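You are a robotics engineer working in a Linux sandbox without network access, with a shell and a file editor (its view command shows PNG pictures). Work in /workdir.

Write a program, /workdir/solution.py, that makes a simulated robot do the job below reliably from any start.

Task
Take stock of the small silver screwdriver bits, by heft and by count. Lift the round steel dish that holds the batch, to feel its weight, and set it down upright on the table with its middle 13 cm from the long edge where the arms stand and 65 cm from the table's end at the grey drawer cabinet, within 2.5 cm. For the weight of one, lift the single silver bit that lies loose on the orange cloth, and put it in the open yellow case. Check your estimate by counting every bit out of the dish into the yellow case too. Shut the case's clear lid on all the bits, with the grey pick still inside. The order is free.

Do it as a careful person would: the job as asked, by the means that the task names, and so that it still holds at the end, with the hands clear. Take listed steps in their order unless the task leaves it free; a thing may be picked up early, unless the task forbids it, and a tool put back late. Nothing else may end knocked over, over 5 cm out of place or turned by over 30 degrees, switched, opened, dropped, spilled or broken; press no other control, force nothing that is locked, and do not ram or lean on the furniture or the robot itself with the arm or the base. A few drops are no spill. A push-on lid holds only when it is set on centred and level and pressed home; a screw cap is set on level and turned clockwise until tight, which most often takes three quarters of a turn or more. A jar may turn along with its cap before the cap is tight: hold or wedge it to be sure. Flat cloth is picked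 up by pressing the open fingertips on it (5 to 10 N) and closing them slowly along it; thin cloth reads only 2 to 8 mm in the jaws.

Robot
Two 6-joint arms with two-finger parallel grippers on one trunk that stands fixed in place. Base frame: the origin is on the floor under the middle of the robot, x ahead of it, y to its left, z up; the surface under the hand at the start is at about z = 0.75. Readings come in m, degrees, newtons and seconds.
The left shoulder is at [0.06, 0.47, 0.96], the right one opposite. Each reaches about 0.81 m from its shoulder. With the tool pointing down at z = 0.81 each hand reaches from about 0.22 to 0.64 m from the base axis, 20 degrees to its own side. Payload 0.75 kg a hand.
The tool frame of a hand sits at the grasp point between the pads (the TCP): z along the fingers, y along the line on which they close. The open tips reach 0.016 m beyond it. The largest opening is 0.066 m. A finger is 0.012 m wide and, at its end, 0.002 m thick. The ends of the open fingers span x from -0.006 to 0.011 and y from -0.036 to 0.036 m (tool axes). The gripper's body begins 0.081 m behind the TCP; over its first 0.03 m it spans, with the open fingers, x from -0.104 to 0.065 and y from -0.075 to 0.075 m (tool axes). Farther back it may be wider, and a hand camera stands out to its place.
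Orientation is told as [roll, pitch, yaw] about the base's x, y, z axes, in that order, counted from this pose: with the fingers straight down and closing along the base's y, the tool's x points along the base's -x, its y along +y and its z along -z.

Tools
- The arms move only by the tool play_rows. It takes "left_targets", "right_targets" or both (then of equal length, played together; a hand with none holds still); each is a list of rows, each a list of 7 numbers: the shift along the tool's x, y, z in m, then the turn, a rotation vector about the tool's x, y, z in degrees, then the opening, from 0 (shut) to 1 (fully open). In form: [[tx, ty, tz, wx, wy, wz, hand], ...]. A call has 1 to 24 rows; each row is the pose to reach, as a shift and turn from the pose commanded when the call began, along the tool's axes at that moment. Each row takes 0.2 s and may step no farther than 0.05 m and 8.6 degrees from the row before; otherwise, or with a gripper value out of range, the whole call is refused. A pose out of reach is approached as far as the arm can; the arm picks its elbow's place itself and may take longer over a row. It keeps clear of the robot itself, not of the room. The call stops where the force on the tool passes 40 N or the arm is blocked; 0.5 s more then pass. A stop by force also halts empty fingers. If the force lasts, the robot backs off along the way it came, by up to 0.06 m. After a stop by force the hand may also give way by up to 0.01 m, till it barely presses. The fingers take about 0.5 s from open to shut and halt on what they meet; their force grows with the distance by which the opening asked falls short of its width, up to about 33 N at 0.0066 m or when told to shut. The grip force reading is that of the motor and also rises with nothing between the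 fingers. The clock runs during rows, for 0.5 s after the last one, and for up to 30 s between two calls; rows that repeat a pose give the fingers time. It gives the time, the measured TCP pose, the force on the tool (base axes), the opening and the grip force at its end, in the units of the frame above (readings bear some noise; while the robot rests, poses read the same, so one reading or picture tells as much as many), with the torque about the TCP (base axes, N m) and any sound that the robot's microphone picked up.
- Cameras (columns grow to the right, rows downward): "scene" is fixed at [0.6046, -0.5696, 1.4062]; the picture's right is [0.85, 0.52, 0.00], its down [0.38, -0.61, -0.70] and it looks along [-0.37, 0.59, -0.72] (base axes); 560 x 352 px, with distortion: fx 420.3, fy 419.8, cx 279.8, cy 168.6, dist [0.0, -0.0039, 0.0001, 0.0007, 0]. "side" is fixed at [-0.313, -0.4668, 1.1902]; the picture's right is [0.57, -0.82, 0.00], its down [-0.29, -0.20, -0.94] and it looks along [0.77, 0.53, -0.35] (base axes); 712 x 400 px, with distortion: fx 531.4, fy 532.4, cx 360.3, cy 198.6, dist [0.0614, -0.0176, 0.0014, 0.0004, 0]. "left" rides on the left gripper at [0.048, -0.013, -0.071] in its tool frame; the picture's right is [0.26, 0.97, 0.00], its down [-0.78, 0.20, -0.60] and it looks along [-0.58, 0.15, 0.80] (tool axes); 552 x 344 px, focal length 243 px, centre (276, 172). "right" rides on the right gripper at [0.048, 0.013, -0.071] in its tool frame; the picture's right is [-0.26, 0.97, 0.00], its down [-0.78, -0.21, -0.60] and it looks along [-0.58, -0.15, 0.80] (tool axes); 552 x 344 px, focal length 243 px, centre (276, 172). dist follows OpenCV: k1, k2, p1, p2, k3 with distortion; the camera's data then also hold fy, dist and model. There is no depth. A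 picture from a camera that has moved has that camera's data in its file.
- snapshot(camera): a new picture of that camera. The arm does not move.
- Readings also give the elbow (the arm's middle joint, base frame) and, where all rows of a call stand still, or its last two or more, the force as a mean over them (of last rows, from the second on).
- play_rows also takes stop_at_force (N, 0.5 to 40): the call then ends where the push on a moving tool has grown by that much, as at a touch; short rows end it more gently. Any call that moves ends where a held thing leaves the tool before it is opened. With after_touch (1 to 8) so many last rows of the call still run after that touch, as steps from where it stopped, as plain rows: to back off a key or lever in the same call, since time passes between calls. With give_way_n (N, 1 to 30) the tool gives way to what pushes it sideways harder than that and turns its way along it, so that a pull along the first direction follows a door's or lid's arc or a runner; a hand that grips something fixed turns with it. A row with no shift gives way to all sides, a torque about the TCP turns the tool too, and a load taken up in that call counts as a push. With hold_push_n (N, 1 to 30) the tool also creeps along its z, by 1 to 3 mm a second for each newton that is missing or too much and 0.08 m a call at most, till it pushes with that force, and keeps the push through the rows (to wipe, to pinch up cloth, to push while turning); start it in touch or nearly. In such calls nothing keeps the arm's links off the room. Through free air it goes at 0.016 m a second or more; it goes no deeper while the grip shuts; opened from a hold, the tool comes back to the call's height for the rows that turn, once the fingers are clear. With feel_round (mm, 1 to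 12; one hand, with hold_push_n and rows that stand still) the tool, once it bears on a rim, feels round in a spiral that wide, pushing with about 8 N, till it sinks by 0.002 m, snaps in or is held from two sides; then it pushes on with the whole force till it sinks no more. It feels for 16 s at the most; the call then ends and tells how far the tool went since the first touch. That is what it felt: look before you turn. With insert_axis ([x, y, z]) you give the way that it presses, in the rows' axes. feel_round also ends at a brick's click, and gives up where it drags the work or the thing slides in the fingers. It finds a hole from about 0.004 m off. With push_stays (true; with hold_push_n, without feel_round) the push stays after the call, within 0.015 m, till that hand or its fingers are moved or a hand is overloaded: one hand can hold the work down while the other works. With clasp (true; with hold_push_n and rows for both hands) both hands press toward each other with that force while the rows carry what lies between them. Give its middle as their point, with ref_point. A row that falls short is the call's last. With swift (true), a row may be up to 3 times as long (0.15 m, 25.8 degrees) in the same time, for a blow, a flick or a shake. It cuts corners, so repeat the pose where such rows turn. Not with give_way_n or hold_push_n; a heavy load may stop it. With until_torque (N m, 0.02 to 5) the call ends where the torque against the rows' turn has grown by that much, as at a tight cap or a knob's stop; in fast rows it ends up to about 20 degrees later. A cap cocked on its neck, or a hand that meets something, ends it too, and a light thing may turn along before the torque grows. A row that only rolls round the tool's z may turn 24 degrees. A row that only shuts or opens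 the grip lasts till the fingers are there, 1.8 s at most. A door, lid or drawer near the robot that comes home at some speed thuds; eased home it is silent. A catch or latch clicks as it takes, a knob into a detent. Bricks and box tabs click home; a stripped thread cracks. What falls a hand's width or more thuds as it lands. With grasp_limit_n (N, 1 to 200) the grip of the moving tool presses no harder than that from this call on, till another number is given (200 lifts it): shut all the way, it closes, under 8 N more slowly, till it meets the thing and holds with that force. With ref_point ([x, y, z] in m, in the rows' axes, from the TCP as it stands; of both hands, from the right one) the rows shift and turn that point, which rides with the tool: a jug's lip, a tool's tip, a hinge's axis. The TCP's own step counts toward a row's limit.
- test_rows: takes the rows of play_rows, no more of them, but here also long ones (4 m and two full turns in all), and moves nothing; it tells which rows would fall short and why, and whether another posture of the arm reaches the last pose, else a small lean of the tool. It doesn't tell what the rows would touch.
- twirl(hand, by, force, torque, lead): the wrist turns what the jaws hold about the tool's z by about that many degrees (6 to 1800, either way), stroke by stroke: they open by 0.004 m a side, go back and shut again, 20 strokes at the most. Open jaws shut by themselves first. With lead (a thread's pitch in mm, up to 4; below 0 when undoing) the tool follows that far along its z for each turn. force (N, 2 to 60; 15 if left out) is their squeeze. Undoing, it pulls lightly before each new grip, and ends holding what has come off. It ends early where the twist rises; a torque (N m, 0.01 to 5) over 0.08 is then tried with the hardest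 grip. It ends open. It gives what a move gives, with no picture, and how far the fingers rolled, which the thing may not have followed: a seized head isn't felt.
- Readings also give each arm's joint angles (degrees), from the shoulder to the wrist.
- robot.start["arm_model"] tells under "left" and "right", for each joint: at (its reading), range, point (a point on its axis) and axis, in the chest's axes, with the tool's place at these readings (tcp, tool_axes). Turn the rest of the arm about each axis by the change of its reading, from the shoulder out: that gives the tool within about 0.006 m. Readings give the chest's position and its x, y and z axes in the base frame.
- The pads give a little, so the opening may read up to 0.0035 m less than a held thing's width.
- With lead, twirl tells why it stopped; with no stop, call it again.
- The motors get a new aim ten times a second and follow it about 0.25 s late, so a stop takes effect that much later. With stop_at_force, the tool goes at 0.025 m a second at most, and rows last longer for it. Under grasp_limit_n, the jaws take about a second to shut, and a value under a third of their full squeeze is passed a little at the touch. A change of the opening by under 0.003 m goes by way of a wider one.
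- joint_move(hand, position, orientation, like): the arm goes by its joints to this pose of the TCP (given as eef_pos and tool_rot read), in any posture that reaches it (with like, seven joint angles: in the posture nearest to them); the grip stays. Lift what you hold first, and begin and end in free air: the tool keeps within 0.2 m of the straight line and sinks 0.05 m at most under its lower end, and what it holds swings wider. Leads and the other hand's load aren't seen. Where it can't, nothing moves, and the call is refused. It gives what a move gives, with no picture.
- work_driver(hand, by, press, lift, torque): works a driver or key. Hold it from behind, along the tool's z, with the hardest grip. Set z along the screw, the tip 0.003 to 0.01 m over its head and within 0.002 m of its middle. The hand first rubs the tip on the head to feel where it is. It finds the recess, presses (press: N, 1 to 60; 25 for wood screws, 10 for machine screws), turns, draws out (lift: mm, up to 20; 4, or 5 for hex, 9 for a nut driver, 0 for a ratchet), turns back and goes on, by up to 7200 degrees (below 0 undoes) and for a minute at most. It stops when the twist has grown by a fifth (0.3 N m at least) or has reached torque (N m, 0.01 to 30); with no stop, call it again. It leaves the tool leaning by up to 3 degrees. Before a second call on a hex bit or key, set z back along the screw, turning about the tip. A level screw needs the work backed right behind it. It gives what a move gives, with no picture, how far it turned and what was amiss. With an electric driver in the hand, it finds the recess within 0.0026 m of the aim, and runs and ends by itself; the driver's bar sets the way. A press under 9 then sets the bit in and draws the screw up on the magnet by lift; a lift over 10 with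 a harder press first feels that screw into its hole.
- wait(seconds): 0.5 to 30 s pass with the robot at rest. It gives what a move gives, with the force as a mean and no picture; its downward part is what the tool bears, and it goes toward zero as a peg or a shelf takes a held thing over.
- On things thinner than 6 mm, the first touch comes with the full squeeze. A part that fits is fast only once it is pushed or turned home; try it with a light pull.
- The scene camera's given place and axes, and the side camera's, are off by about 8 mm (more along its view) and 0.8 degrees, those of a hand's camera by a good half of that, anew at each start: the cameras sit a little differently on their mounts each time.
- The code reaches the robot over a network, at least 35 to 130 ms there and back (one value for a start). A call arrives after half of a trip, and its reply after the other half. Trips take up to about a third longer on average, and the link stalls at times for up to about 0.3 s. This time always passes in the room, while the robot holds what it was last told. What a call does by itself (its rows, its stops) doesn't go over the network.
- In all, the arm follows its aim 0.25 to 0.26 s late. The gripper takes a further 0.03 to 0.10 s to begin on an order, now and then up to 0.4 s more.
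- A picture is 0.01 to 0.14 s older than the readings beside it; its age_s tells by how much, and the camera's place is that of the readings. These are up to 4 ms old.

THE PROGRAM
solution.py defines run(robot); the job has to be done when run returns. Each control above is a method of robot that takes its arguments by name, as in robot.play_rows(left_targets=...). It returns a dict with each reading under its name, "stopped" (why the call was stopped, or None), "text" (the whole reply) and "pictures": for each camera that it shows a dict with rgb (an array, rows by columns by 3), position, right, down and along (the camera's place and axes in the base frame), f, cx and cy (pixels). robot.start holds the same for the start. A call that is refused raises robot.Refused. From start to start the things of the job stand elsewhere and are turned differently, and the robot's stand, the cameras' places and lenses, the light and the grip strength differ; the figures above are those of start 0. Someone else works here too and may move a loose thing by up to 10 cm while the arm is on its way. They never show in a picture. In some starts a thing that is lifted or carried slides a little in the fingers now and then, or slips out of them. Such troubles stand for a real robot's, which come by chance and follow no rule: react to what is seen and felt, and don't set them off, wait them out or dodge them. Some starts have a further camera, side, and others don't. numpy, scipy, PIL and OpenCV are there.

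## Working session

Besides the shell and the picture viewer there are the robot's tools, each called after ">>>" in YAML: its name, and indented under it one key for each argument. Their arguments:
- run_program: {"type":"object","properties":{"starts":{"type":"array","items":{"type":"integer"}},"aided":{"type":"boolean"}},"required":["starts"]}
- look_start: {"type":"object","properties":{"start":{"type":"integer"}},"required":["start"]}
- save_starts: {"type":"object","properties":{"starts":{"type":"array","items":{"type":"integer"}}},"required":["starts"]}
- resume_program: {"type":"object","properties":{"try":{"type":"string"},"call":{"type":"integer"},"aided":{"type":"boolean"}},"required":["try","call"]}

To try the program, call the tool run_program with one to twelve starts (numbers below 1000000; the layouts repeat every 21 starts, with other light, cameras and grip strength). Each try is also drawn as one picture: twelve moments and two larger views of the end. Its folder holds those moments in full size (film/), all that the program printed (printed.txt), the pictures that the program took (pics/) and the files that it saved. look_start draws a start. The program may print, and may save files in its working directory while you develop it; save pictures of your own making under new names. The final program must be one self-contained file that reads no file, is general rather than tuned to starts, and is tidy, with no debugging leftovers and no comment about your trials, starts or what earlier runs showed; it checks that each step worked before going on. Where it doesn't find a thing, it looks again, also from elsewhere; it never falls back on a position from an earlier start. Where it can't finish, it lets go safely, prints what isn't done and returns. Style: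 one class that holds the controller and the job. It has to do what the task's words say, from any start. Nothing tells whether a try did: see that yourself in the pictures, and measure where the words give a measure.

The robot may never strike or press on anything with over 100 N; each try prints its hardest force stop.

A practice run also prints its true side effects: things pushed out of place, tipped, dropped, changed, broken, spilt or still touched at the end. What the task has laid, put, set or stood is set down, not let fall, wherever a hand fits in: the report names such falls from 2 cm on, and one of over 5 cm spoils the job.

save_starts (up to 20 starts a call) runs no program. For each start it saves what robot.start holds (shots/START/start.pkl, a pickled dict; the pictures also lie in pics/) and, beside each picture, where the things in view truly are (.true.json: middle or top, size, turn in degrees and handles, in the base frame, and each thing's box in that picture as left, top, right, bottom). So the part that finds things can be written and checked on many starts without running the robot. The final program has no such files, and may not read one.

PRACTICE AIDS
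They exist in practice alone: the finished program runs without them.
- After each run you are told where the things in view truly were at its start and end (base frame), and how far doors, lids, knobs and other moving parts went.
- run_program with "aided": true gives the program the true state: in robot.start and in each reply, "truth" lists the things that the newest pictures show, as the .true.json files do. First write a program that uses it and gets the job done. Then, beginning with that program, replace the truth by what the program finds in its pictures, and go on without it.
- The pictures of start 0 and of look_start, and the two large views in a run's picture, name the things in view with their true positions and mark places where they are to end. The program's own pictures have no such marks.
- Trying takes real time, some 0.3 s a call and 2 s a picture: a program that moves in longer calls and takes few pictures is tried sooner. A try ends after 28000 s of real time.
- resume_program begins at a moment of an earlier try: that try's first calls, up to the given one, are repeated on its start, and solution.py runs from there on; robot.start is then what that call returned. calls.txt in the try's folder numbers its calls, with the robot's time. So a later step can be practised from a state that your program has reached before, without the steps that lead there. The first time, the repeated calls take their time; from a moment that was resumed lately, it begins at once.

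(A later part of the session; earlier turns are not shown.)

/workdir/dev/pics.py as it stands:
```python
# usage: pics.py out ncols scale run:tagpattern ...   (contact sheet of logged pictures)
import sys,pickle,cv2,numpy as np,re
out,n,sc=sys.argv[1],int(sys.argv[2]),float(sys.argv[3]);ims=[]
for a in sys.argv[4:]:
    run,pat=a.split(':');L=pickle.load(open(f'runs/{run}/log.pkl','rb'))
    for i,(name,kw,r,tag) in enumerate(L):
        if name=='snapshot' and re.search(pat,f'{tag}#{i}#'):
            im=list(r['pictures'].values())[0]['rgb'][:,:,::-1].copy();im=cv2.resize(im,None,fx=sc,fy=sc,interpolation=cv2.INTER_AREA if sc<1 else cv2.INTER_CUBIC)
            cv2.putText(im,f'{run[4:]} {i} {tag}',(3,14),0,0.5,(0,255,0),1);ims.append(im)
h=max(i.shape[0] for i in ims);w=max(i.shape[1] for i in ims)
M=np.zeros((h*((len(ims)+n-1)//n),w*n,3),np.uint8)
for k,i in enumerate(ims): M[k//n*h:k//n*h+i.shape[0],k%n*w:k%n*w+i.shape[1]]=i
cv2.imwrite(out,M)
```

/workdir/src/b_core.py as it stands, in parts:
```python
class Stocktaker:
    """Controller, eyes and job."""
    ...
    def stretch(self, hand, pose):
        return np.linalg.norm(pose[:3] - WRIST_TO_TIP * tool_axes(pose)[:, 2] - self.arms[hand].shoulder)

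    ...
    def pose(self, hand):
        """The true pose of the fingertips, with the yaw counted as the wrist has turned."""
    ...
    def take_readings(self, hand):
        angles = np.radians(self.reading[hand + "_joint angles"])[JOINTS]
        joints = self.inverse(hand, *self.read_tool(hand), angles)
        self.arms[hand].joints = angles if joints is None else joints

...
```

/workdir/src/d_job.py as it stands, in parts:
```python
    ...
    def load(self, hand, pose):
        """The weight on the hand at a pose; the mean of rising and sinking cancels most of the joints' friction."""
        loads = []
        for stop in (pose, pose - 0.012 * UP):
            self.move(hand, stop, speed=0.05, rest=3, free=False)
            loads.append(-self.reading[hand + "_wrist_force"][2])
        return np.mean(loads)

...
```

```bash
cd /workdir && cut -c1-210 runs/008_start0/out.txt | head -70
```

```text
1 survey/park l t 3.5 to [290.0, 420.0, 1000.0] [0.0, 0.0, 25.0] err [-0.1, 0.8, -1.4] gap 0.066 Fz 0.9  
2 survey/park r t 5.7 to [290.0, -420.0, 1000.0] [0.0, 0.0, 25.0] err [-1.4, 0.1, 0.9] gap 0.066 Fz 0.5  
3 survey r LOOK  {} ('table', [236.1, -557.5], np.float64(1.4), ['edge', 'end'])
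4 survey l LOOK  {} ('table', [233.9, -557.5], np.float64(0.6), ['edge', 'end'])
5 survey/travel r t 10.1 to [290.0, -150.0, 990.0] [0.0, 0.0, 25.0] err [0.3, 0.2, -3.3] gap 0.066 Fz -3.3  
6 survey r LOOK  dish [373.8, -245.3] MOVED T[380.0, -250.0] {'dish': (True, 65, 66, True)} ('table', [232.2, -550.4], np.float64(0.4), ['dish', 'edge', 'end'])
7 survey/travel/park r t 13.7 to [290.0, -420.0, 1000.0] [0.0, 0.0, 25.0] err [-0.2, -1.0, -0.7] gap 0.066 Fz 0.6  
8 survey/travel l t 17.1 to [290.0, 120.0, 990.0] [0.0, 0.0, 25.0] err [-3.0, -1.2, 3.9] gap 0.066 Fz -5.3  
9 survey l LOOK  {} ('table', [232.9, -552.2], np.float64(0.0), ['dish', 'edge', 'end'])
10 survey/travel/park l t 20.5 to [290.0, 420.0, 1000.0] [0.0, 0.0, 25.0] err [-0.1, 0.8, -0.5] gap 0.066 Fz -0.5  
11 survey/travel r t 22.1 to [290.0, -450.0, 990.0] [0.0, 0.0, 12.0] err [0.1, -0.2, 1.7] gap 0.066 Fz 3.1  
12 survey r LOOK  dish [373.4, -247.4] T[380.0, -250.0] {'dish': (True, 43, 43, False)} ('table', [228.9, -548.6], np.float64(0.1), ['dish', 'edge', 'end'])
13 survey/travel r t 25.1 to [250.0, -300.0, 990.0] [0.0, 0.0, 25.0] err [-2.7, 0.6, -0.1] gap 0.066 Fz -2.3  
14 survey r LOOK  dish [372.1, -248.9] T[380.0, -250.0] {'dish': (True, 51, 60, False)} ('table', [227.1, -548.6], np.float64(0.0), ['dish', 'edge', 'end'])
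15 survey/travel r t 27.7 to [340.0, -200.0, 990.0] [0.0, 0.0, 5.0] err [1.1, 0.5, -1.1] gap 0.066 Fz -3.5  
16 survey r LOOK  case [390.7, -60.8] -0.3 MOVED T[399.0, -60.0] dish [370.3, -250.0] T[380.0, -250.0] {'case': (True, 70, 70, True), 'dish': (True, 90, 90, False)} ('table', [225.7, -548.8], np.float64(0.0), [
17 stow_loose_bit/inspect/look_at/travel r t 30.9 to [321.0, -68.1, 865.0] [6.0, 0.0, 0.0] err [1.8, -0.1, -0.7] gap 0.066 Fz 0.8  
18 stow_loose_bit/inspect/look_at r LOOK  case [391.3, -59.8] -0.1 T[399.0, -60.0] {'case': (True, 65, 65, False)} 
19 stow_loose_bit/inspect/look_at/travel r t 34.2 to [347.3, -114.3, 850.0] [51.0, 0.0, 0.0] err [-2.9, 1.9, -4.8] gap 0.066 Fz -2.8  
20 stow_loose_bit/inspect/look_at r LOOK  case [391.7, -59.3] -0.0 T[399.0, -60.0] dish [370.9, -249.0] T[380.0, -250.0] {'case': (True, 85, 85, False), 'dish': (False, 27, 27, False)} 
21 stow_loose_bit/inspect/look_at/travel r t 37.4 to [399.1, -129.1, 845.0] [96.0, 0.0, 0.0] err [0.2, -1.4, 4.3] gap 0.066 Fz 0.3  
22 stow_loose_bit/inspect/look_at r LOOK  case [391.9, -58.9] -0.0 T[399.0, -60.0] {'case': (True, 88, 88, False)} 
23 stow_loose_bit/fetch_from_cloth/look_at/travel r t 39.8 to [373.3, -128.0, 870.0] [76.0, 0.0, 0.0] err [0.0, 0.0, -2.8] gap 0.066 Fz -3.6  
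24 stow_loose_bit/fetch_from_cloth/look_at r LOOK  case [391.9, -59.1] 0.0 T[399.0, -60.0] {'case': (True, 88, 88, False)} 
   BITS stow_loose_bit/fetch_from_cloth [(529.0, -19.0, 82, np.float64(0.32)), (528.0, 57.0, 98, np.float64(0.29)), (529.0, 2.0, 105, np.float64(0.2))] T [[316.0, -30.0, 752.0], [396.0, -235.0, 766.0], [366.0, 
26 stow_loose_bit/fetch_from_cloth/ferry/pick/travel r t 48.2 to [529.0, -19.0, 789.0] [-97.0, 11.0, 14.0] err [1.1, 0.4, 0.8] gap 0.066 Fz 4.0  
27 stow_loose_bit/fetch_from_cloth/ferry/pick r LOOK  {} 
   BITS stow_loose_bit/fetch_from_cloth/ferry/pick [(530.0, 20.0, 82, np.float64(0.41)), (532.0, -12.0, 105, np.float64(0.35)), (544.0, -58.0, 105, np.float64(0.32))] T [[316.0, -30.0, 752.0], [396.0, -235.0, 7
30 stow_loose_bit/fetch_from_cloth/ferry/pick/travel r t 61.5 to [532.0, -12.0, 789.0] [105.0, -17.0, -10.0] err [0.1, -1.4, -2.5] gap 0.066 Fz 2.1  
31 stow_loose_bit/fetch_from_cloth/ferry/pick r LOOK  {} 
   BITS stow_loose_bit/fetch_from_cloth/ferry/pick [(537.0, -35.0, 112, np.float64(0.49)), (531.0, 6.0, 82, np.float64(0.37)), (533.0, -15.0, 82, np.float64(0.32)), (531.0, 27.0, 105, np.float64(0.16))] T [[316
32 stow_loose_bit/fetch_from_cloth/ferry/pick/travel r t 64.4 to [538.5, -15.7, 789.0] [82.0, -13.0, -16.0] err [0.6, 0.6, 0.7] gap 0.066 Fz 2.6  
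33 stow_loose_bit/fetch_from_cloth/ferry/pick r LOOK  {} 
   BITS stow_loose_bit/fetch_from_cloth/ferry/pick [(532.0, -2.0, 82, np.float64(0.33)), (531.0, 19.0, 82, np.float64(0.28)), (538.0, -36.0, 112, np.float64(0.28))] T [[316.0, -30.0, 752.0], [396.0, -235.0, 766
35 stow_loose_bit/fetch_from_cloth/ferry/pick/travel r t 75.6 to [532.0, -2.0, 789.0] [-98.0, 13.0, 17.0] err [0.3, 0.5, 3.1] gap 0.066 Fz 4.6  
36 stow_loose_bit/fetch_from_cloth/ferry/pick r LOOK  {} 
   BITS stow_loose_bit/fetch_from_cloth/ferry/pick [(531.0, -1.0, 105, np.float64(0.4)), (530.0, 23.0, 82, np.float64(0.29)), (538.0, -41.0, 98, np.float64(0.17))] T [[316.0, -30.0, 752.0], [396.0, -235.0, 766.
37 let_go/park r t 77.6 to [532.3, -1.5, 920.0] [-97.0, 17.0, 22.0] err [-1.9, 1.0, -6.2] gap 0.066 Fz -6.9  
38 let_go/park r t 81.9 to [290.0, -420.0, 1000.0] [0.0, 0.0, 25.0] err [-2.4, -2.3, 1.9] gap 0.066 Fz 1.0  
39 heft_dish/inspect/look_at/travel r t 84.8 to [302.2, -237.0, 865.0] [-10.0, 0.0, 0.0] err [-2.9, 1.0, -1.1] gap 0.066 Fz 0.9  
40 heft_dish/inspect/look_at r LOOK  dish [372.2, -248.6] T[380.0, -250.0] {'dish': (True, 61, 70, False)} 
41 heft_dish/inspect/look_at/travel r t 88.0 to [315.1, -289.1, 850.0] [35.0, 0.0, 0.0] err [-0.6, 2.0, 0.4] gap 0.066 Fz -3.0  
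42 heft_dish/inspect/look_at r LOOK  dish [372.7, -248.5] T[380.0, -250.0] {'dish': (True, 61, 63, False)} 
43 heft_dish/inspect/look_at/travel r t 91.0 to [361.0, -317.5, 845.0] [80.0, 0.0, 0.0] err [0.8, -2.1, -0.2] gap 0.066 Fz 0.6  
44 heft_dish/inspect/look_at r LOOK  case [391.6, -59.6] -0.4 T[386.0, -64.0] dish [376.1, -247.8] T[380.0, -250.0] {'case': (True, 84, 88, False), 'dish': (True, 63, 64, False)} 
45 heft_dish/carry_dish/travel r t 96.1 to [334.1, -351.7, 873.6] [-22.0, 25.0, 0.0] err [-0.9, 1.1, 0.4] gap 0.066 Fz -2.4  
46 heft_dish/carry_dish r LOOK  dish [376.1, -248.1] T[380.0, -250.0] {'dish': (True, 45, 45, False)} 
47 heft_dish/carry_dish/travel r t 98.3 to [343.7, -328.5, 819.2] [-22.0, 25.0, 0.0] err [-1.0, 1.3, -0.9] gap 0.066 Fz 4.8  
48 heft_dish/carry_dish r LOOK  dish [376.6, -248.4] T[380.0, -250.0] {'dish': (True, 42, 42, False)} 
49 heft_dish/carry_dish/load r t 100.5 to [352.0, -309.2, 833.9] [-22.0, 25.0, 0.0] err [0.2, 0.3, 0.3] gap 0.066 Fz -10.4  
50 heft_dish/carry_dish/load r t 102.1 to [352.0, -309.2, 821.9] [-22.0, 25.0, 0.0] err [0.1, 0.9, 0.9] gap 0.066 Fz 6.2  
51 heft_dish/carry_dish r t 103.4 to [347.3, -320.9, 801.1] [-22.0, 25.0, 0.0] err [0.5, 1.0, 1.0] gap 0.03 Fz 5.7  
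52 heft_dish/carry_dish r t 105.1 to [352.0, -309.2, 773.9] [-22.0, 25.0, 0.0] err [1.5, 1.2, 0.6] gap 0.03 Fz 6.0  
   TAKE True 0.0023
54 heft_dish/carry_dish r t 108.0 to [352.0, -309.2, 815.9] [-22.0, 25.0, 0.0] err [-3.7, -0.6, -4.4] gap 0.0023 Fz -14.1  
55 heft_dish/carry_dish/load r t 109.8 to [352.0, -309.2, 833.9] [-22.0, 25.0, 0.0] err [0.1, -0.9, 0.3] gap 0.0023 Fz -13.1  
56 heft_dish/carry_dish/load r t 111.5 to [352.0, -309.2, 821.9] [-22.0, 25.0, 0.0] err [-0.9, -1.4, -0.5] gap 0.0023 Fz 3.4  
57 heft_dish/carry_dish r t 112.7 to [346.7, -309.4, 815.9] [-22.0, 25.0, 0.0] err [0.6, -0.6, -0.1] gap 0.0023 Fz -9.5  
58 heft_dish/carry_dish r t 113.9 to [346.7, -309.4, 791.9] [-22.0, 25.0, 0.0] err [-1.4, -1.4, 0.5] gap 0.0023 Fz 3.5  
59 heft_dish/carry_dish r t 115.5 to [346.7, -309.4, 771.9] [-22.0, 25.0, 0.0] err [-1.5, -1.5, 0.8] gap 0.0023 Fz 6.1  
61 heft_dish/carry_dish r t 118.2 to [336.6, -334.3, 826.7] [-23.0, 25.0, 0.0] err [2.1, 0.1, 2.6] gap 0.0254 Fz -7.8  
62 count_out/inspect/look_at/travel r t 120.8 to [301.6, -238.2, 865.0] [-10.0, 0.0, 0.0] err [3.2, -4.3, 0.1] gap 0.0653 Fz -0.7  
63 count_out/inspect/look_at r LOOK  case [389.3, -60.2] -0.4 T[386.0, -64.0] dish [376.3, -248.7] T[379.0, -252.0] {'case': (False, 28, 28, False), 'dish': (True, 64, 74, False)} 
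64 count_out/inspect/look_at/travel r t 124.1 to [319.0, -288.9, 850.0] [35.0, 0.0, 0.0] err [0.7, 1.7, 1.1] gap 0.0653 Fz -1.8  
65 count_out/inspect/look_at r LOOK  dish [376.2, -249.0] T[379.0, -252.0] {'dish': (True, 62, 64, False)} 
66 count_out/inspect/look_at/travel r t 127.1 to [364.0, -318.0, 845.0] [80.0, 0.0, 0.0] err [-0.8, 0.4, -0.2] gap 0.0653 Fz 1.5  
67 count_out/inspect/look_at r LOOK  case [388.8, -61.1] -0.5 T[386.0, -64.0] dish [377.0, -249.1] T[379.0, -252.0] {'case': (True, 76, 88, False), 'dish': (True, 60, 61, False)} 
   BITS count_out [(409.0, -244.1, 68, np.float64(0.4)), (365.0, -263.1, 75, np.float64(0.36))] T [[316.0, -30.0, 752.0], [412.0, -248.0, 766.0], [368.0, -267.0, 766.0]]
68 count_out/ferry/pick/travel r t 129.9 to [409.0, -244.1, 802.5] [68.0, 0.0, 0.0] err [0.1, 0.5, -1.4] gap 0.0653 Fz 1.0  
69 count_out/ferry/pick r LOOK  case [388.0, -60.7] -0.4 T[386.0, -64.0] dish [376.6, -249.2] T[379.0, -252.0] {'case': (False, 29, 33, False), 'dish': (True, 39, 39, False)} 
```

View /workdir/runs/008_start1/film.png

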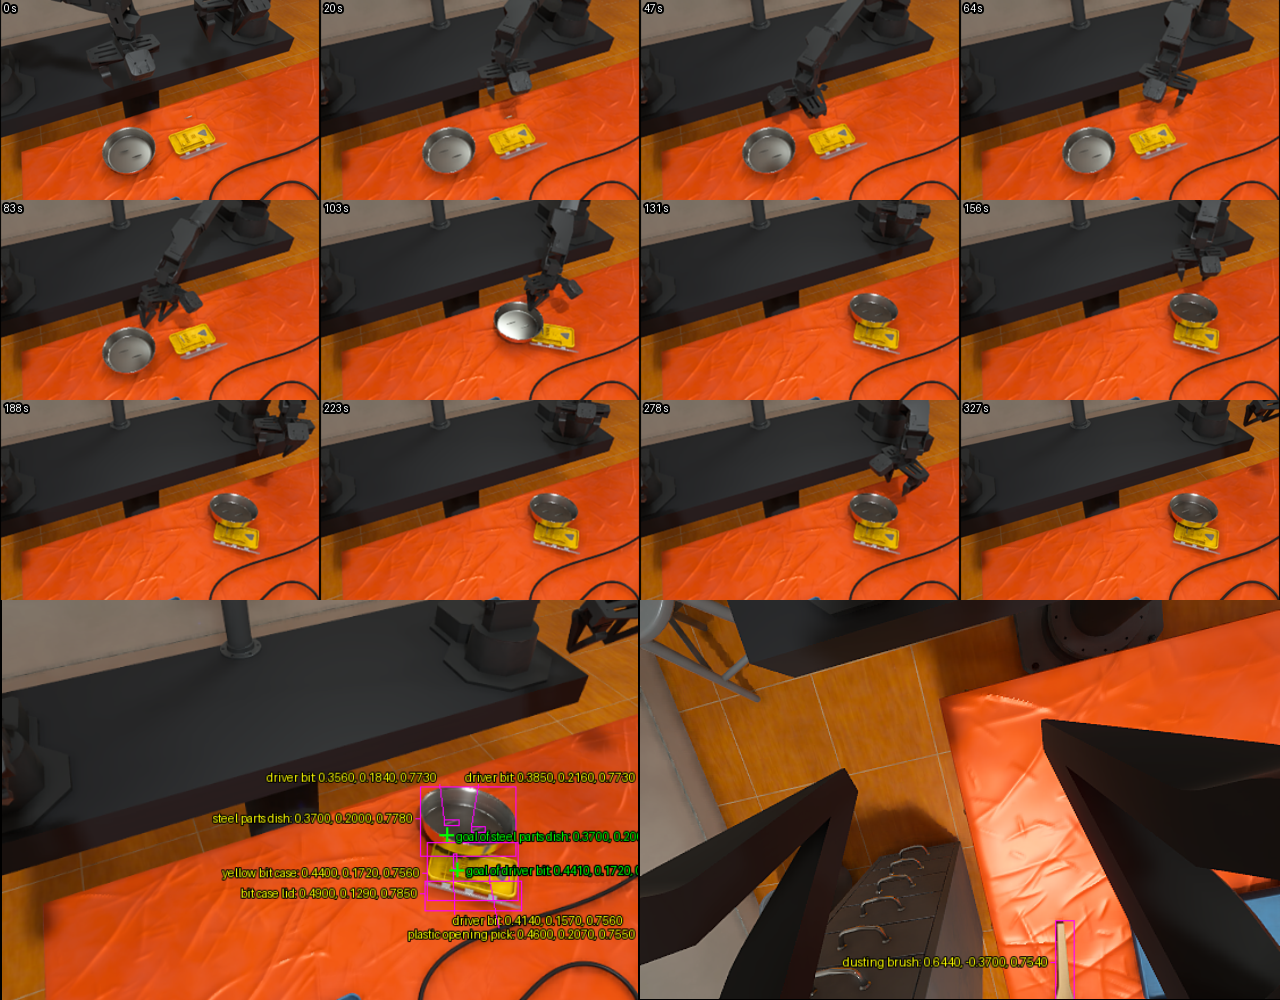

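```bash
cd /workdir && grep -E "heft|TAKE" runs/008_start1/out.txt | cut -c1-260 | head -34; grep -E "TAKE|carry_dish" runs/008_start0/out.txt | cut -c1-200 | tail -14; ls runs/008_start1/film
```

```text
   TAKE True 0.003
42 heft_dish/inspect/look_at/travel l t 70.8 to [390.5, -84.5, 865.0] [-109.0, 14.0, -12.0] err [-1.7, -0.9, -0.4] gap 0.0659 Fz -3.6  
43 heft_dish/inspect/look_at l LOOK  dish [367.6, -154.0] T[380.0, -150.0] {'dish': (True, 76, 76, False)} 
44 heft_dish/inspect/look_at/travel l t 73.8 to [336.6, -91.2, 850.0] [-64.0, 0.0, -13.0] err [-0.0, -1.0, -1.6] gap 0.0659 Fz -2.1  
45 heft_dish/inspect/look_at l LOOK  case [390.2, 35.9] -1.0 T[399.0, 41.0] dish [367.8, -154.9] T[380.0, -150.0] {'case': (False, 26, 26, False), 'dish': (True, 69, 69, False)} 
46 heft_dish/inspect/look_at/travel l t 76.9 to [301.5, -132.4, 845.0] [-19.0, -14.0, -12.0] err [0.2, 2.4, -3.5] gap 0.0659 Fz -3.9  
47 heft_dish/inspect/look_at l LOOK  case [390.5, 35.8] -0.9 T[399.0, 41.0] dish [367.9, -154.6] T[380.0, -150.0] {'case': (False, 28, 28, False), 'dish': (True, 68, 68, False)} 
48 heft_dish/carry_dish/travel l t 80.2 to [325.9, -50.7, 873.6] [22.0, -25.0, 0.0] err [-0.0, -2.7, 4.8] gap 0.0659 Fz -2.4  
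49 heft_dish/carry_dish l LOOK  case [390.7, 35.8] -1.0 T[399.0, 41.0] dish [367.6, -154.8] T[380.0, -150.0] {'case': (False, 42, 42, False), 'dish': (True, 48, 49, False)} 
50 heft_dish/carry_dish/travel l t 82.7 to [335.1, -74.5, 819.2] [22.0, -25.0, 0.0] err [1.1, 3.3, 1.1] gap 0.0659 Fz 2.5  
51 heft_dish/carry_dish l LOOK  case [390.8, 35.9] -1.0 T[399.0, 41.0] dish [367.2, -154.6] T[380.0, -150.0] {'case': (False, 38, 38, False), 'dish': (True, 43, 43, False)} 
52 heft_dish/carry_dish/load l t 85.2 to [342.6, -93.8, 833.9] [22.0, -25.0, 0.0] err [-0.7, 1.2, -1.6] gap 0.0659 Fz 1.6  
53 heft_dish/carry_dish/load l t 86.8 to [342.6, -93.8, 821.9] [22.0, -25.0, 0.0] err [-0.7, 0.1, -1.8] gap 0.0659 Fz 3.2  
54 heft_dish/carry_dish l t 88.1 to [337.9, -82.1, 801.1] [22.0, -25.0, 0.0] err [-0.3, -1.7, -3.4] gap 0.03 Fz -5.5  
55 heft_dish/carry_dish l t 89.5 to [342.6, -93.8, 773.9] [22.0, -25.0, 0.0] err [0.4, 0.9, 0.5] gap 0.03 Fz 4.9  
   TAKE True 0.0037
57 heft_dish/carry_dish l t 92.3 to [342.6, -93.8, 815.9] [22.0, -25.0, 0.0] err [-3.0, 4.4, -12.7] gap 0.0037 Fz -12.8  
58 heft_dish/carry_dish/load l t 94.3 to [342.6, -93.8, 833.9] [22.0, -25.0, 0.0] err [0.1, -0.2, 1.9] gap 0.0037 Fz -13.1  
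59 heft_dish/carry_dish/load l t 96.0 to [342.6, -93.8, 821.9] [22.0, -25.0, 0.0] err [0.4, -0.7, 4.4] gap 0.0037 Fz 4.5  
60 heft_dish/carry_dish l t 97.4 to [332.0, 259.2, 815.9] [22.0, -25.0, 0.0] err [8.0, -318.7, -20.7] gap 0.0041 Fz -0.6 CUT time_s: 97.4
62 heft_dish/carry_dish l t 106.8 to [332.0, 259.2, 791.9] [22.0, -25.0, 0.0] err [2.9, -4.7, -5.2] gap 0.0037 Fz -12.2  
63 heft_dish/carry_dish l t 108.3 to [332.0, 259.2, 771.9] [22.0, -25.0, 0.0] err [2.6, -4.5, -4.4] gap 0.0041 Fz 10.9  
65 heft_dish/carry_dish l t 111.0 to [323.1, 279.2, 818.1] [21.0, -24.0, -0.0] err [5.6, -4.1, -2.6] gap 0.0252 Fz -8.4  
   TAKE True 0.003
   TAKE True 0.0026
139 place_dish/carry_dish/travel r t 239.2 to [332.6, -352.5, 873.6] [-22.0, 25.0, 0.0] err [-0.1, 2.2, 1.2] gap 0.066 Fz -2.5  
140 place_dish/carry_dish r LOOK  dish [374.6, -249.1] T[377.0, -250.0] {'dish': (True, 45, 46, False)} 
141 place_dish/carry_dish/travel r t 241.4 to [342.1, -329.5, 819.2] [-22.0, 25.0, 0.0] err [-3.3, 0.1, -1.7] gap 0.066 Fz 5.5  
142 place_dish/carry_dish r LOOK  dish [374.7, -249.4] T[377.0, -250.0] {'dish': (True, 42, 42, False)} 
143 place_dish/carry_dish r t 242.9 to [345.4, -322.0, 801.1] [-22.0, 25.0, 0.0] err [2.6, 0.7, 1.9] gap 0.03 Fz 4.9  
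144 place_dish/carry_dish r t 244.6 to [350.2, -310.2, 773.9] [-22.0, 25.0, 0.0] err [0.3, 0.5, -0.6] gap 0.03 Fz 5.5  
   TAKE True 0.0023
146 place_dish/carry_dish r t 247.3 to [350.2, -310.2, 815.9] [-22.0, 25.0, 0.0] err [-2.1, -1.9, -2.8] gap 0.0023 Fz -13.0  
148 place_dish/carry_dish r t 254.6 to [331.4, 40.5, 815.9] [-22.0, 25.0, 0.0] err [2.7, -4.9, -5.0] gap 0.0023 Fz -0.5  
149 place_dish/carry_dish r t 255.9 to [331.4, 40.5, 791.9] [-22.0, 25.0, 0.0] err [-0.8, 1.3, 0.3] gap 0.0023 Fz 3.1  
150 place_dish/carry_dish r t 257.5 to [331.4, 40.5, 771.9] [-22.0, 25.0, 0.0] err [0.2, 2.6, 1.6] gap 0.0023 Fz 6.8  
152 place_dish/carry_dish r t 260.4 to [322.4, 19.7, 827.8] [-22.0, 26.0, -0.0] err [1.1, 1.6, -1.2] gap 0.0254 Fz -5.9  
00_0s.png
01_20s.png
02_47s.png
03_64s.png
04_83s.png
05_103s.png
06_131s.png
07_156s.png
08_188s.png
09_223s.png
10_278s.png
11_327s.png
```

```bash
cd /workdir && python3 - <<'E'
import pickle,numpy as np
np.set_printoptions(suppress=True,precision=4,linewidth=200)
L=pickle.load(open('runs/008_start1/log.pkl','rb'))
for i in (59,60,61):
    n,kw,r,t=L[i];print(i,r['text'][:900]);print(np.array(kw['left_targets'])[:5])
E
```

```text
59 time_s: 96.0
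left_eef_pos: [0.3525, -0.0867, 0.844]
left_tool_rot: [-26.4, 1.0, 24.2]
left_wrist_force: [2.8, -4.1, 4.5]
left_mean force: [3.23, -4.66, 3.77]
left_wrist_torque: [0.52, 0.4, 0.05]
left_finger_gap: 0.0037
left_gripper_force: 21.2
left_joint angles: [61.4, 46.3, 0.0, 63.5, 4.2, 44.0, 83.4]
left_elbow: [0.184, 0.2441, 1.124]
right_eef_pos: [0.3031, -0.4218, 1.0128]
right_tool_rot: [-0.7, 22.1, -3.4]
right_wrist_force: [1.4, 0.3, 0.2]
right_mean force: [1.63, 0.32, -0.42]
right_wrist_torque: [0.01, 0.03, 0.01]
right_finger_gap: 0.0659
right_gripper_force: 0.2
right_joint angles: [8.3, -5.8, 0.0, 108.6, 3.7, 99.0, 11.4]
right_elbow: [0.0889, -0.4661, 1.2639]
left joints allow a turn about the tool's z of: [260.0, -90.0]
chest position: [0.0001, -0.0001, 0.96]
chest axes: [[1.0, 0.0, 0.0], [0.0, 1.0, 0.0], [0.0, 0.0, 1.0]]
[[ 0.0005  0.0252  0.0319 -3.2576  0.058   0.2098  0.    ]
 [ 0.0005  0.0288  0.0379 -3.28   -0.0891  0.434   0.    ]
 [ 0.0005  0.0288  0.0379 -3.28   -0.0891  0.434   0.    ]
 [ 0.0005  0.0288  0.0379 -3.28   -0.0891  0.434   0.    ]
 [ 0.0005  0.0288  0.0379 -3.28   -0.0891  0.434   0.    ]]
60 time_s: 97.4
left_eef_pos: [0.3496, -0.0519, 0.8131]
left_tool_rot: [-24.0, 1.4, 24.5]
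left_wrist_force: [-10.1, 16.3, -0.6]
left_wrist_torque: [-0.05, -0.06, 0.03]
left_finger_gap: 0.0041
left_gripper_force: 20.7
left_joint angles: [59.8, 43.8, 0.0, 73.9, 5.8, 38.7, 80.7]
left_elbow: [0.1861, 0.2531, 1.1349]
right_eef_pos: [0.3031, -0.4217, 1.0129]
right_tool_rot: [-0.7, 22.1, -3.4]
right_wrist_force: [2.2, 0.5, -0.6]
right_wrist_torque: [0.0, 0.01, -0.07]
right_finger_gap: 0.0659
right_gripper_force: 0.1
right_joint angles: [8.3, -5.8, 0.0, 108.6, 3.7, 99.0, 11.4]
right_elbow: [0.0889, -0.4661, 1.2639]
left joints allow a turn about the tool's z of: [250.0, -90.0]
chest position: [0.0001, -0.0001, 0.96]
chest axes: [[1.0, 0.0, 0.0], [0.0, 1.0, 0.0], [0.0, 0.0, 1.0]]
stops so far: 1, the hardest at 40 N
stopped in row 4 (left hand): the force on the tool passed its limit at 40 N (the re
[[-0.0001  0.0027  0.0053  0.0199  0.127  -0.1917  0.    ]
 [-0.0105  0.0009 -0.028   3.0289 -0.2035 -0.5563  0.    ]
 [-0.0181  0.0177 -0.0356  3.0333 -0.3698 -0.5826  0.    ]
 [-0.0257  0.0344 -0.0432  3.0331 -0.543  -0.6     0.    ]
 [-0.0107  0.0441 -0.0469  2.9652 -0.5504 -0.2983  0.    ]]
61 time_s: 103.0
left_eef_pos: [0.3441, 0.1374, 0.8021]
left_tool_rot: [-24.5, 0.1, 24.9]
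left_wrist_force: [10.6, -13.7, -11.3]
left_wrist_torque: [0.39, 0.44, -0.17]
left_finger_gap: 0.0037
left_gripper_force: 21.3
left_joint angles: [45.9, 22.0, 0.0, 118.5, 26.5, 18.0, 47.0]
left_elbow: [0.1771, 0.35, 1.2159]
right_eef_pos: [0.3031, -0.4218, 1.013]
right_tool_rot: [-0.7, 22.1, -3.4]
right_wrist_force: [1.5, 1.0, 0.7]
right_wrist_torque: [-0.01, -0.02, -0.08]
right_finger_gap: 0.0659
right_gripper_force: 0.1
right_joint angles: [8.3, -5.8, 0.0, 108.6, 3.7, 99.0, 11.4]
right_elbow: [0.0889, -0.4661, 1.2639]
left joints allow a turn about the tool's z of: [220.0, -130.0]
chest position: [0.0001, -0.0001, 0.96]
chest axes: [[1.0, 0.0, 0.0], [0.0, 1.0, 0.0], [0.0, 0.0, 1.0]]
stops so far: 1, the hardest at 40 N
[[-0.0035  0.0053 -0.0031  0.4922 -0.1519 -0.0074  0.    ]
 [-0.0067  0.012  -0.0061  0.5499 -0.2312 -0.0129  0.    ]
 [-0.0099  0.0188 -0.0092  0.6066 -0.3118 -0.0169  0.    ]
 [-0.0132  0.0256 -0.0122  0.6624 -0.3939 -0.0195  0.    ]
 [-0.0164  0.0324 -0.0153  0.7171 -0.4776 -0.0208  0.    ]]
```

```bash
cd /workdir && python3 - <<'E'
import pickle,numpy as np,glob
np.set_printoptions(suppress=True,precision=4,linewidth=200)
L=pickle.load(open('runs/008_start1/log.pkl','rb'))
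print(L[60][2]['text'][840:]);print(repr(L[60][2]['stopped']))
for run in ('008_start0','008_start1'):
    L=pickle.load(open(f'runs/{run}/log.pkl','rb'))
    F=[(round(float(np.linalg.norm(r[h+'_wrist_force'])),1),i,t[-30:]) for i,(n,kw,r,t) in enumerate(L) if n=='play_rows' for h in('left','right') if h+'_targets' in kw]
    print(sorted(F)[-8:])
E
sed -n 17,42p runs/008_start1/out.txt | cut -c1-230
```

```text
and): the force on the tool passed its limit at 40 N (the readings are from after the stop); the commanded pose is now the measured one
'stopped in row 4 (left hand): the force on the tool passed its limit at 40 N (the readings are from after the stop); the commanded pose is now the measured one'
[(18.8, 152, 'place_dish/carry_dish'), (19.0, 8, 'survey/travel'), (19.6, 84, 'count_out/ferry/pick'), (19.7, 32, 'h_from_cloth/ferry/pick/travel'), (23.0, 34, 'h_from_cloth/ferry/pick/travel'), (24.7, 25, 'h_from_cloth/ferry/pick/travel'), (28.2, 30, 'h_from_cloth/ferry/pick/travel'), (34.8, 29, 'h_from_cloth/ferry/pick/travel')]
[(24.2, 56, 'heft_dish/carry_dish/take/grip'), (25.3, 52, 'heft_dish/carry_dish/load'), (26.9, 54, 'heft_dish/carry_dish'), (27.4, 34, 'ferry/put_in_case/release/grip'), (30.4, 28, 'cloth/ferry/put_in_case/travel'), (33.2, 20, 'etch_from_cloth/look_at/travel'), (35.2, 42, 'ft_dish/inspect/look_at/travel'), (35.4, 44, 'ft_dish/inspect/look_at/travel')]
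17 stow_loose_bit/fetch_from_cloth/look_at l LOOK  case [390.2, 35.8] -0.5 T[399.0, 40.0] {'case': (True, 67, 67, False)} 
   BITS stow_loose_bit/fetch_from_cloth [(307.0, 70.0, 90, np.float64(0.51))] T [[316.0, 70.0, 752.0], [396.0, -135.0, 766.0], [366.0, -165.0, 766.0]]
18 stow_loose_bit/fetch_from_cloth/ferry/pick/travel l t 34.5 to [307.0, 70.0, 789.0] [-90.0, 0.0, 0.0] err [-0.2, 0.8, 2.8] gap 0.0659 Fz 6.8  
19 stow_loose_bit/fetch_from_cloth/ferry/pick l LOOK  case [390.1, 35.8] -0.5 T[399.0, 40.0] {'case': (True, 66, 66, False)} 
   BITS stow_loose_bit/fetch_from_cloth/ferry/pick [] T [[331.0, -1.0, 752.0], [396.0, -135.0, 766.0], [366.0, -165.0, 766.0]]
20 stow_loose_bit/fetch_from_cloth/look_at/travel l t 37.4 to [381.6, 9.5, 870.0] [-83.0, 0.0, 0.0] err [0.4, -0.6, -3.4] gap 0.0659 Fz -3.9  
21 stow_loose_bit/fetch_from_cloth/look_at l LOOK  case [390.2, 35.4] -0.5 T[399.0, 40.0] dish [368.7, -151.5] T[380.0, -150.0] {'case': (True, 50, 50, False), 'dish': (True, 64, 66, False)} 
   BITS stow_loose_bit/fetch_from_cloth [(322.0, -1.0, 90, np.float64(0.38))] T [[331.0, -1.0, 752.0], [396.0, -135.0, 766.0], [366.0, -165.0, 766.0]]
22 stow_loose_bit/fetch_from_cloth/ferry/pick/travel l t 40.5 to [322.0, -1.0, 789.0] [-90.0, 0.0, 0.0] err [-0.5, 0.4, -0.7] gap 0.0659 Fz 5.8  
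23 stow_loose_bit/fetch_from_cloth/ferry/pick l LOOK  case [391.5, 35.8] -0.4 T[399.0, 40.0] {'case': (True, 30, 30, False)} 
   BITS stow_loose_bit/fetch_from_cloth/ferry/pick [(322.0, -3.0, 90, np.float64(0.37))] T [[331.0, -1.0, 752.0], [396.0, -135.0, 766.0], [366.0, -165.0, 766.0]]
24 stow_loose_bit/fetch_from_cloth/ferry/pick l t 42.5 to [322.0, -3.0, 765.0] [-90.0, 0.0, 0.0] err [-1.2, 0.9, -0.1] gap 0.0181 Fz 3.7  
25 stow_loose_bit/fetch_from_cloth/ferry/pick l t 43.9 to [322.0, -3.0, 747.0] [-90.0, 0.0, 0.0] err [1.9, -1.2, 2.4] gap 0.0181 Fz 6.0  
   TAKE True 0.003
27 stow_loose_bit/fetch_from_cloth/ferry/pick l t 46.6 to [322.0, -3.0, 803.0] [-90.0, 0.0, 0.0] err [-0.1, 1.3, -4.1] gap 0.003 Fz -9.2  
28 stow_loose_bit/fetch_from_cloth/ferry/put_in_case/travel l t 50.7 to [383.3, 7.9, 803.0] [-0.0, 0.0, 0.0] err [1.8, 0.7, 4.0] gap 0.003 Fz 0.0  
29 stow_loose_bit/fetch_from_cloth/ferry/put_in_case l LOOK  case [390.5, 36.7] -0.5 T[399.0, 40.0] {'case': (True, 70, 71, False)} 
30 stow_loose_bit/fetch_from_cloth/ferry/put_in_case/travel l t 52.8 to [382.3, 8.7, 790.0] [-0.0, 0.0, 0.0] err [0.8, -1.9, 0.6] gap 0.003 Fz 5.1  
31 stow_loose_bit/fetch_from_cloth/ferry/put_in_case l LOOK  case [390.3, 37.0] -0.5 T[399.0, 40.0] {'case': (True, 63, 64, False)} 
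32 stow_loose_bit/fetch_from_cloth/ferry/put_in_case l t 54.7 to [382.1, 9.1, 766.0] [-0.0, 0.0, 0.0] err [-1.0, -0.3, 0.5] gap 0.003 Fz 5.6  
33 stow_loose_bit/fetch_from_cloth/ferry/put_in_case l t 56.0 to [382.1, 9.1, 755.0] [-0.0, 0.0, 0.0] err [-0.5, 1.8, -1.1] gap 0.003 Fz 5.3  
35 stow_loose_bit/fetch_from_cloth/ferry/put_in_case l t 58.9 to [382.1, 9.1, 803.0] [-0.0, 0.0, 0.0] err [-0.1, 2.3, -2.9] gap 0.0081 Fz -8.1  
36 stow_loose_bit/fetch_from_cloth/ferry/inspect/look_at/travel l t 60.9 to [320.9, 46.4, 865.0] [-8.0, 0.0, 0.0] err [1.7, -0.3, 3.3] gap 0.0659 Fz -2.7  
37 stow_loose_bit/fetch_from_cloth/ferry/inspect/look_at l LOOK  case [390.4, 37.2] -0.6 T[399.0, 41.0] {'case': (True, 76, 76, False)} 
38 stow_loose_bit/fetch_from_cloth/ferry/inspect/look_at/travel l t 64.2 to [348.0, 92.8, 850.0] [-53.0, 0.0, 0.0] err [-0.2, 0.3, -0.3] gap 0.0659 Fz -2.3  
39 stow_loose_bit/fetch_from_cloth/ferry/inspect/look_at l LOOK  case [390.4, 37.6] -0.7 T[399.0, 41.0] {'case': (True, 88, 88, False)} 
```

```bash
cd /workdir && python3 dev/pics.py view/a.png 3 0.8 '008_start0:#(6|9|24|27|31)#' '008_start1:#(49)#'
```

```text
(no output)
```

View /workdir/view/a.png

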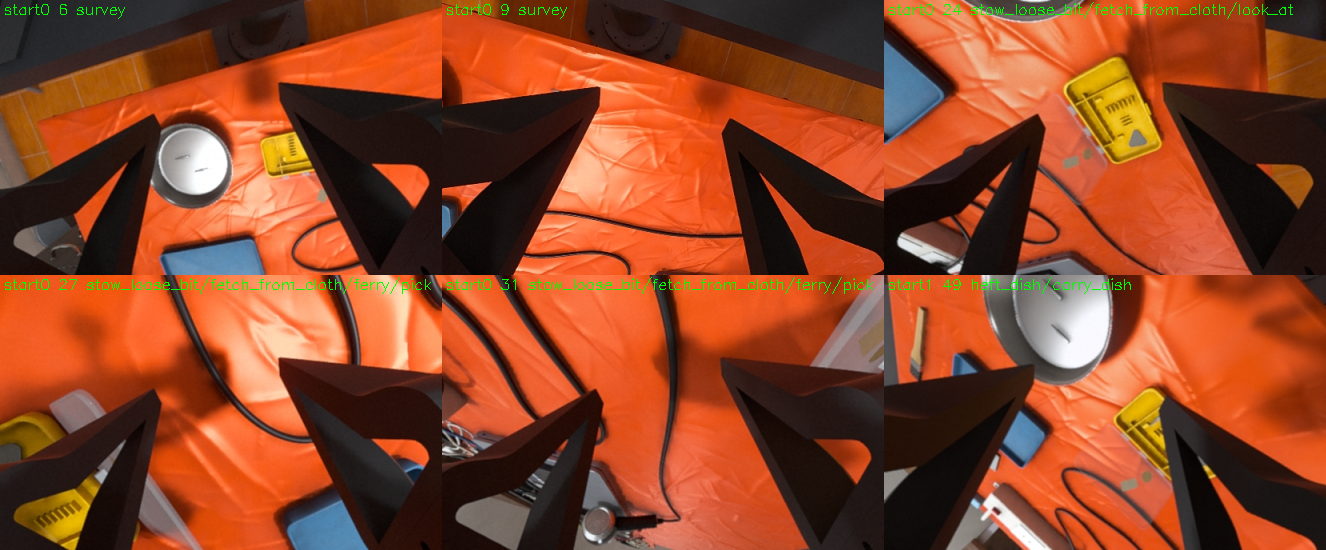

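```bash
cd /workdir && cat > dev/fr.py <<'E'
exec(open('dev/lib.py').read())
D=[]
for run in sys.argv[1:]:
    L=pickle.load(open(f'runs/{run}/log.pkl','rb'));J=Stocktaker(SimpleNamespace(start=L[0][2]))
    for n,kw,r,t in L:
        if n=='play_rows':
            h='left' if 'left_targets' in kw else 'right';J.reading=r;J.take_readings(h);j=r[h+'_joint angles']
            D.append((J.stretch(h,J.pose(h)),j[3],j[5],np.linalg.norm(r[h+'_wrist_force'])))
D=np.array(D)
for lo in np.arange(0.3,0.61,0.02):
    m=(D[:,0]>=lo)&(D[:,0]<lo+0.02)
    if m.sum(): print('%.2f n=%3d elbow %.0f F med %.1f max %.1f'%(lo,m.sum(),D[m,1].mean(),np.median(D[m,3]),D[m,3].max()))
E
python3 dev/fr.py 008_start0 008_start1 005_start0 005_start1 005_start8 006_start0 006_start1 007_start0 007_start1 007_start8
python3 - <<'E'
import pickle,numpy as np
s=pickle.load(open('/workdir/shots/0/start.pkl','rb'));m=s['arm_model']['left'];print(np.array(m['point']).round(4),m['tcp'])
E
```

```text
0.32 n=  9 elbow 124 F med 13.2 max 14.4
0.34 n= 40 elbow 119 F med 14.0 max 20.7
0.36 n= 26 elbow 116 F med 14.7 max 20.4
0.38 n= 12 elbow 110 F med 13.9 max 17.1
0.40 n= 53 elbow 106 F med 13.2 max 20.9
0.42 n=  3 elbow 100 F med 14.0 max 17.2
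0.44 n=  8 elbow 96 F med 13.6 max 17.6
0.46 n= 33 elbow 89 F med 10.5 max 20.6
0.48 n= 56 elbow 82 F med 17.3 max 22.7
0.50 n= 41 elbow 75 F med 15.2 max 23.9
0.52 n= 39 elbow 68 F med 21.3 max 27.7
0.54 n= 28 elbow 61 F med 18.2 max 30.3
0.56 n= 21 elbow 50 F med 27.4 max 34.5
0.58 n= 33 elbow 40 F med 28.2 max 38.9
[[ 0.06    0.47   -0.0481]
 [ 0.06    0.47    0.    ]
 [ 0.06    0.47    0.    ]
 [ 0.1436  0.3162  0.2508]
 [ 0.2384  0.1419  0.2761]
 [ 0.2858  0.0548  0.2887]
 [ 0.2852  0.0559  0.1839]] [0.2848, 0.0568, 0.089]
```

```bash
cd /workdir && sed -n 71,200p runs/008_start0/out.txt | grep -vE "LOOK|look_at" | sed 's/np.float64//g; s/count_out\///' | cut -c1-200 | head -44; python3 - <<'E'
import pickle,glob
for f in glob.glob('/workdir/runs/*/log.pkl'):
    L=pickle.load(open(f,'rb'))
    if isinstance(L[0],dict): continue
    for n,kw,r,t in L:
        if 'out of reach' in r.get('text',''): print(f,r['text'][-400:]);break
E
```

```text
   BITS ferry/pick [(364.6, -263.2, 75, (0.31)), (408.6, -244.2, 68, (0.29))] T [[316.0, -30.0, 752.0], [412.0, -248.0, 766.0], [368.0, -267.0, 766.0]]
70 ferry/pick r t 132.0 to [408.6, -244.2, 778.5] [68.0, 0.0, 0.0] err [0.0, 1.3, 1.2] gap 0.0182 Fz 5.9  
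71 ferry/pick r t 133.7 to [408.6, -244.2, 760.5] [68.0, 0.0, 0.0] err [0.9, -0.9, 4.5] gap 0.0182 Fz 17.3  
   TAKE False 0.0
74 ferry/pick r t 137.2 to [408.6, -244.2, 803.0] [68.0, 0.0, 0.0] err [-0.6, -2.1, -3.0] gap 0.0119 Fz -9.1  
   BITS count_out [(364.6, -263.8, 75, (0.36)), (390.6, -235.8, 53, (0.33))] T [[316.0, -30.0, 752.0], [392.0, -239.0, 766.0], [368.0, -267.0, 766.0]]
81 ferry/pick/travel r t 150.2 to [364.6, -263.8, 802.5] [75.0, 0.0, 0.0] err [-0.3, -0.5, -0.1] gap 0.066 Fz 4.1  
   BITS ferry/pick [(391.0, -234.5, 53, (0.3)), (365.0, -262.5, 82, (0.27))] T [[316.0, -30.0, 752.0], [392.0, -239.0, 766.0], [368.0, -267.0, 766.0]]
83 ferry/pick r t 152.2 to [365.0, -262.5, 778.5] [82.0, 0.0, 0.0] err [2.1, 1.0, 1.0] gap 0.0182 Fz 5.3  
84 ferry/pick r t 153.9 to [365.0, -262.5, 760.5] [82.0, 0.0, 0.0] err [-0.8, 0.3, 4.6] gap 0.0175 Fz 19.1  
   TAKE True 0.003
86 ferry/pick r t 156.4 to [365.0, -262.5, 803.0] [82.0, 0.0, 0.0] err [-0.9, -0.3, -2.5] gap 0.003 Fz -10.2  
87 ferry/put_in_case/travel r t 160.2 to [379.4, -91.2, 803.0] [-0.0, 0.0, 0.0] err [0.1, -2.1, -0.1] gap 0.003 Fz 4.2  
89 ferry/put_in_case/travel r t 162.2 to [377.4, -90.2, 790.0] [0.0, 0.0, 0.0] err [-1.5, -0.0, -0.6] gap 0.003 Fz 4.2  
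91 ferry/put_in_case r t 164.2 to [376.9, -90.0, 766.0] [0.0, 0.0, 0.0] err [1.4, -0.5, 0.3] gap 0.003 Fz 4.5  
92 ferry/put_in_case r t 165.4 to [376.9, -90.0, 755.0] [0.0, 0.0, 0.0] err [-1.3, 1.5, -0.6] gap 0.003 Fz 6.1  
94 ferry/put_in_case r t 168.1 to [376.9, -90.0, 803.0] [0.0, 0.0, 0.0] err [-0.3, -0.7, -3.9] gap 0.0083 Fz -8.8  
   BITS ferry [(-9.0, -27.0, 0, (0.52)), (-10.0, 49.0, 172, (0.17))] T [[316.0, -30.0, 752.0], [391.0, -239.0, 766.0], [376.0, -91.0, 756.0]]
   BITS count_out [(389.8, -235.8, 53, (0.36))] T [[316.0, -30.0, 752.0], [391.0, -239.0, 766.0], [376.0, -91.0, 756.0]]
107 ferry/pick/travel r t 190.5 to [389.8, -235.8, 802.5] [53.0, 0.0, 0.0] err [-0.4, 0.4, -0.8] gap 0.066 Fz 1.8  
   BITS ferry/pick [(389.8, -235.0, 60, (0.23))] T [[316.0, -30.0, 752.0], [391.0, -239.0, 766.0], [376.0, -91.0, 756.0]]
109 ferry/pick r t 192.3 to [389.8, -235.0, 778.5] [60.0, 0.0, 0.0] err [0.5, 0.5, 0.6] gap 0.0182 Fz 5.0  
110 ferry/pick r t 193.9 to [389.8, -235.0, 760.5] [60.0, 0.0, 0.0] err [-0.4, 1.2, 4.4] gap 0.0178 Fz 17.6  
   TAKE True 0.0026
112 ferry/pick r t 196.4 to [389.8, -235.0, 803.0] [60.0, 0.0, 0.0] err [-0.4, -1.0, -2.5] gap 0.0026 Fz -9.1  
113 ferry/put_in_case/travel r t 199.5 to [374.1, -116.3, 803.0] [1.0, 0.0, 0.0] err [-0.7, -0.2, 1.3] gap 0.0026 Fz 2.0  
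115 ferry/put_in_case/travel r t 201.5 to [373.6, -116.1, 790.0] [1.0, 0.0, 0.0] err [0.9, -0.3, 0.2] gap 0.0026 Fz 5.4  
117 ferry/put_in_case r t 203.5 to [373.3, -115.9, 766.0] [1.0, 0.0, 0.0] err [-1.3, 0.7, -0.1] gap 0.0026 Fz 5.6  
118 ferry/put_in_case r t 204.7 to [373.3, -115.9, 755.0] [1.0, 0.0, 0.0] err [-0.4, -0.1, -0.1] gap 0.0026 Fz 5.6  
120 ferry/put_in_case r t 207.5 to [373.3, -115.9, 803.0] [1.0, 0.0, 0.0] err [1.3, -3.2, -3.3] gap 0.0076 Fz -8.3  
   BITS ferry [(-12.0, -53.0, 0, (0.49)), (-8.0, -28.0, 0, (0.47)), (-10.0, 51.0, 172, (0.16))] T [[316.0, -30.0, 752.0], [372.0, -120.0, 756.0], [376.0, -95.0, 756.0]]
   BITS count_out [] T [[316.0, -30.0, 752.0], [372.0, -120.0, 756.0], [376.0, -95.0, 756.0]]
139 place_dish/carry_dish/travel r t 239.2 to [332.6, -352.5, 873.6] [-22.0, 25.0, 0.0] err [-0.1, 2.2, 1.2] gap 0.066 Fz -2.5  
141 place_dish/carry_dish/travel r t 241.4 to [342.1, -329.5, 819.2] [-22.0, 25.0, 0.0] err [-3.3, 0.1, -1.7] gap 0.066 Fz 5.5  
143 place_dish/carry_dish r t 242.9 to [345.4, -322.0, 801.1] [-22.0, 25.0, 0.0] err [2.6, 0.7, 1.9] gap 0.03 Fz 4.9  
144 place_dish/carry_dish r t 244.6 to [350.2, -310.2, 773.9] [-22.0, 25.0, 0.0] err [0.3, 0.5, -0.6] gap 0.03 Fz 5.5  
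   TAKE True 0.0023
146 place_dish/carry_dish r t 247.3 to [350.2, -310.2, 815.9] [-22.0, 25.0, 0.0] err [-2.1, -1.9, -2.8] gap 0.0023 Fz -13.0  
148 place_dish/carry_dish r t 254.6 to [331.4, 40.5, 815.9] [-22.0, 25.0, 0.0] err [2.7, -4.9, -5.0] gap 0.0023 Fz -0.5  
149 place_dish/carry_dish r t 255.9 to [331.4, 40.5, 791.9] [-22.0, 25.0, 0.0] err [-0.8, 1.3, 0.3] gap 0.0023 Fz 3.1  
150 place_dish/carry_dish r t 257.5 to [331.4, 40.5, 771.9] [-22.0, 25.0, 0.0] err [0.2, 2.6, 1.6] gap 0.0023 Fz 6.8  
152 place_dish/carry_dish r t 260.4 to [322.4, 19.7, 827.8] [-22.0, 26.0, -0.0] err [1.1, 1.6, -1.2] gap 0.0254 Fz -5.9  
161 let_go/park l t 277.6 to [368.6, 174.9, 920.0] [-95.0, -0.0, 0.0] err [1.1, 1.5, -1.2] gap 0.066 Fz -7.0  
162 let_go/park l t 281.5 to [290.0, 420.0, 1000.0] [0.0, 0.0, 25.0] err [-0.7, 0.8, 0.3] gap 0.066 Fz -0.1  
```

```bash
cd /workdir && sed -n 68,76p runs/008_start0/calls.txt | cut -c1-150; python3 - <<'E'
import pickle
L=pickle.load(open('runs/008_start0/log.pkl','rb'))
calls=[L[i][1] for i in (71,72,73,74)]
src=f'''
calls={calls!r}
def run(robot):
    def see():
        r=robot.snapshot(camera="right");print([(t["centre"],t["yaw"]) for t in r["truth"] if t["name"] in("driver bit","steel parts dish") and t["centre"][1]<-0.2])
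    see()
    for kw in calls:
        r=robot.play_rows(**kw);print(r["right_finger_gap"],r["right_eef_pos"],r["right_wrist_force"]);see()
'''
open('solution.py','w').write(src)
E
```

```text
68 129.9 s play_rows
69 130.0 s snapshot
70 132.0 s play_rows
71 133.7 s play_rows
72 134.7 s play_rows
73 135.8 s play_rows
74 137.2 s play_rows
75 139.3 s play_rows
76 139.4 s snapshot
```

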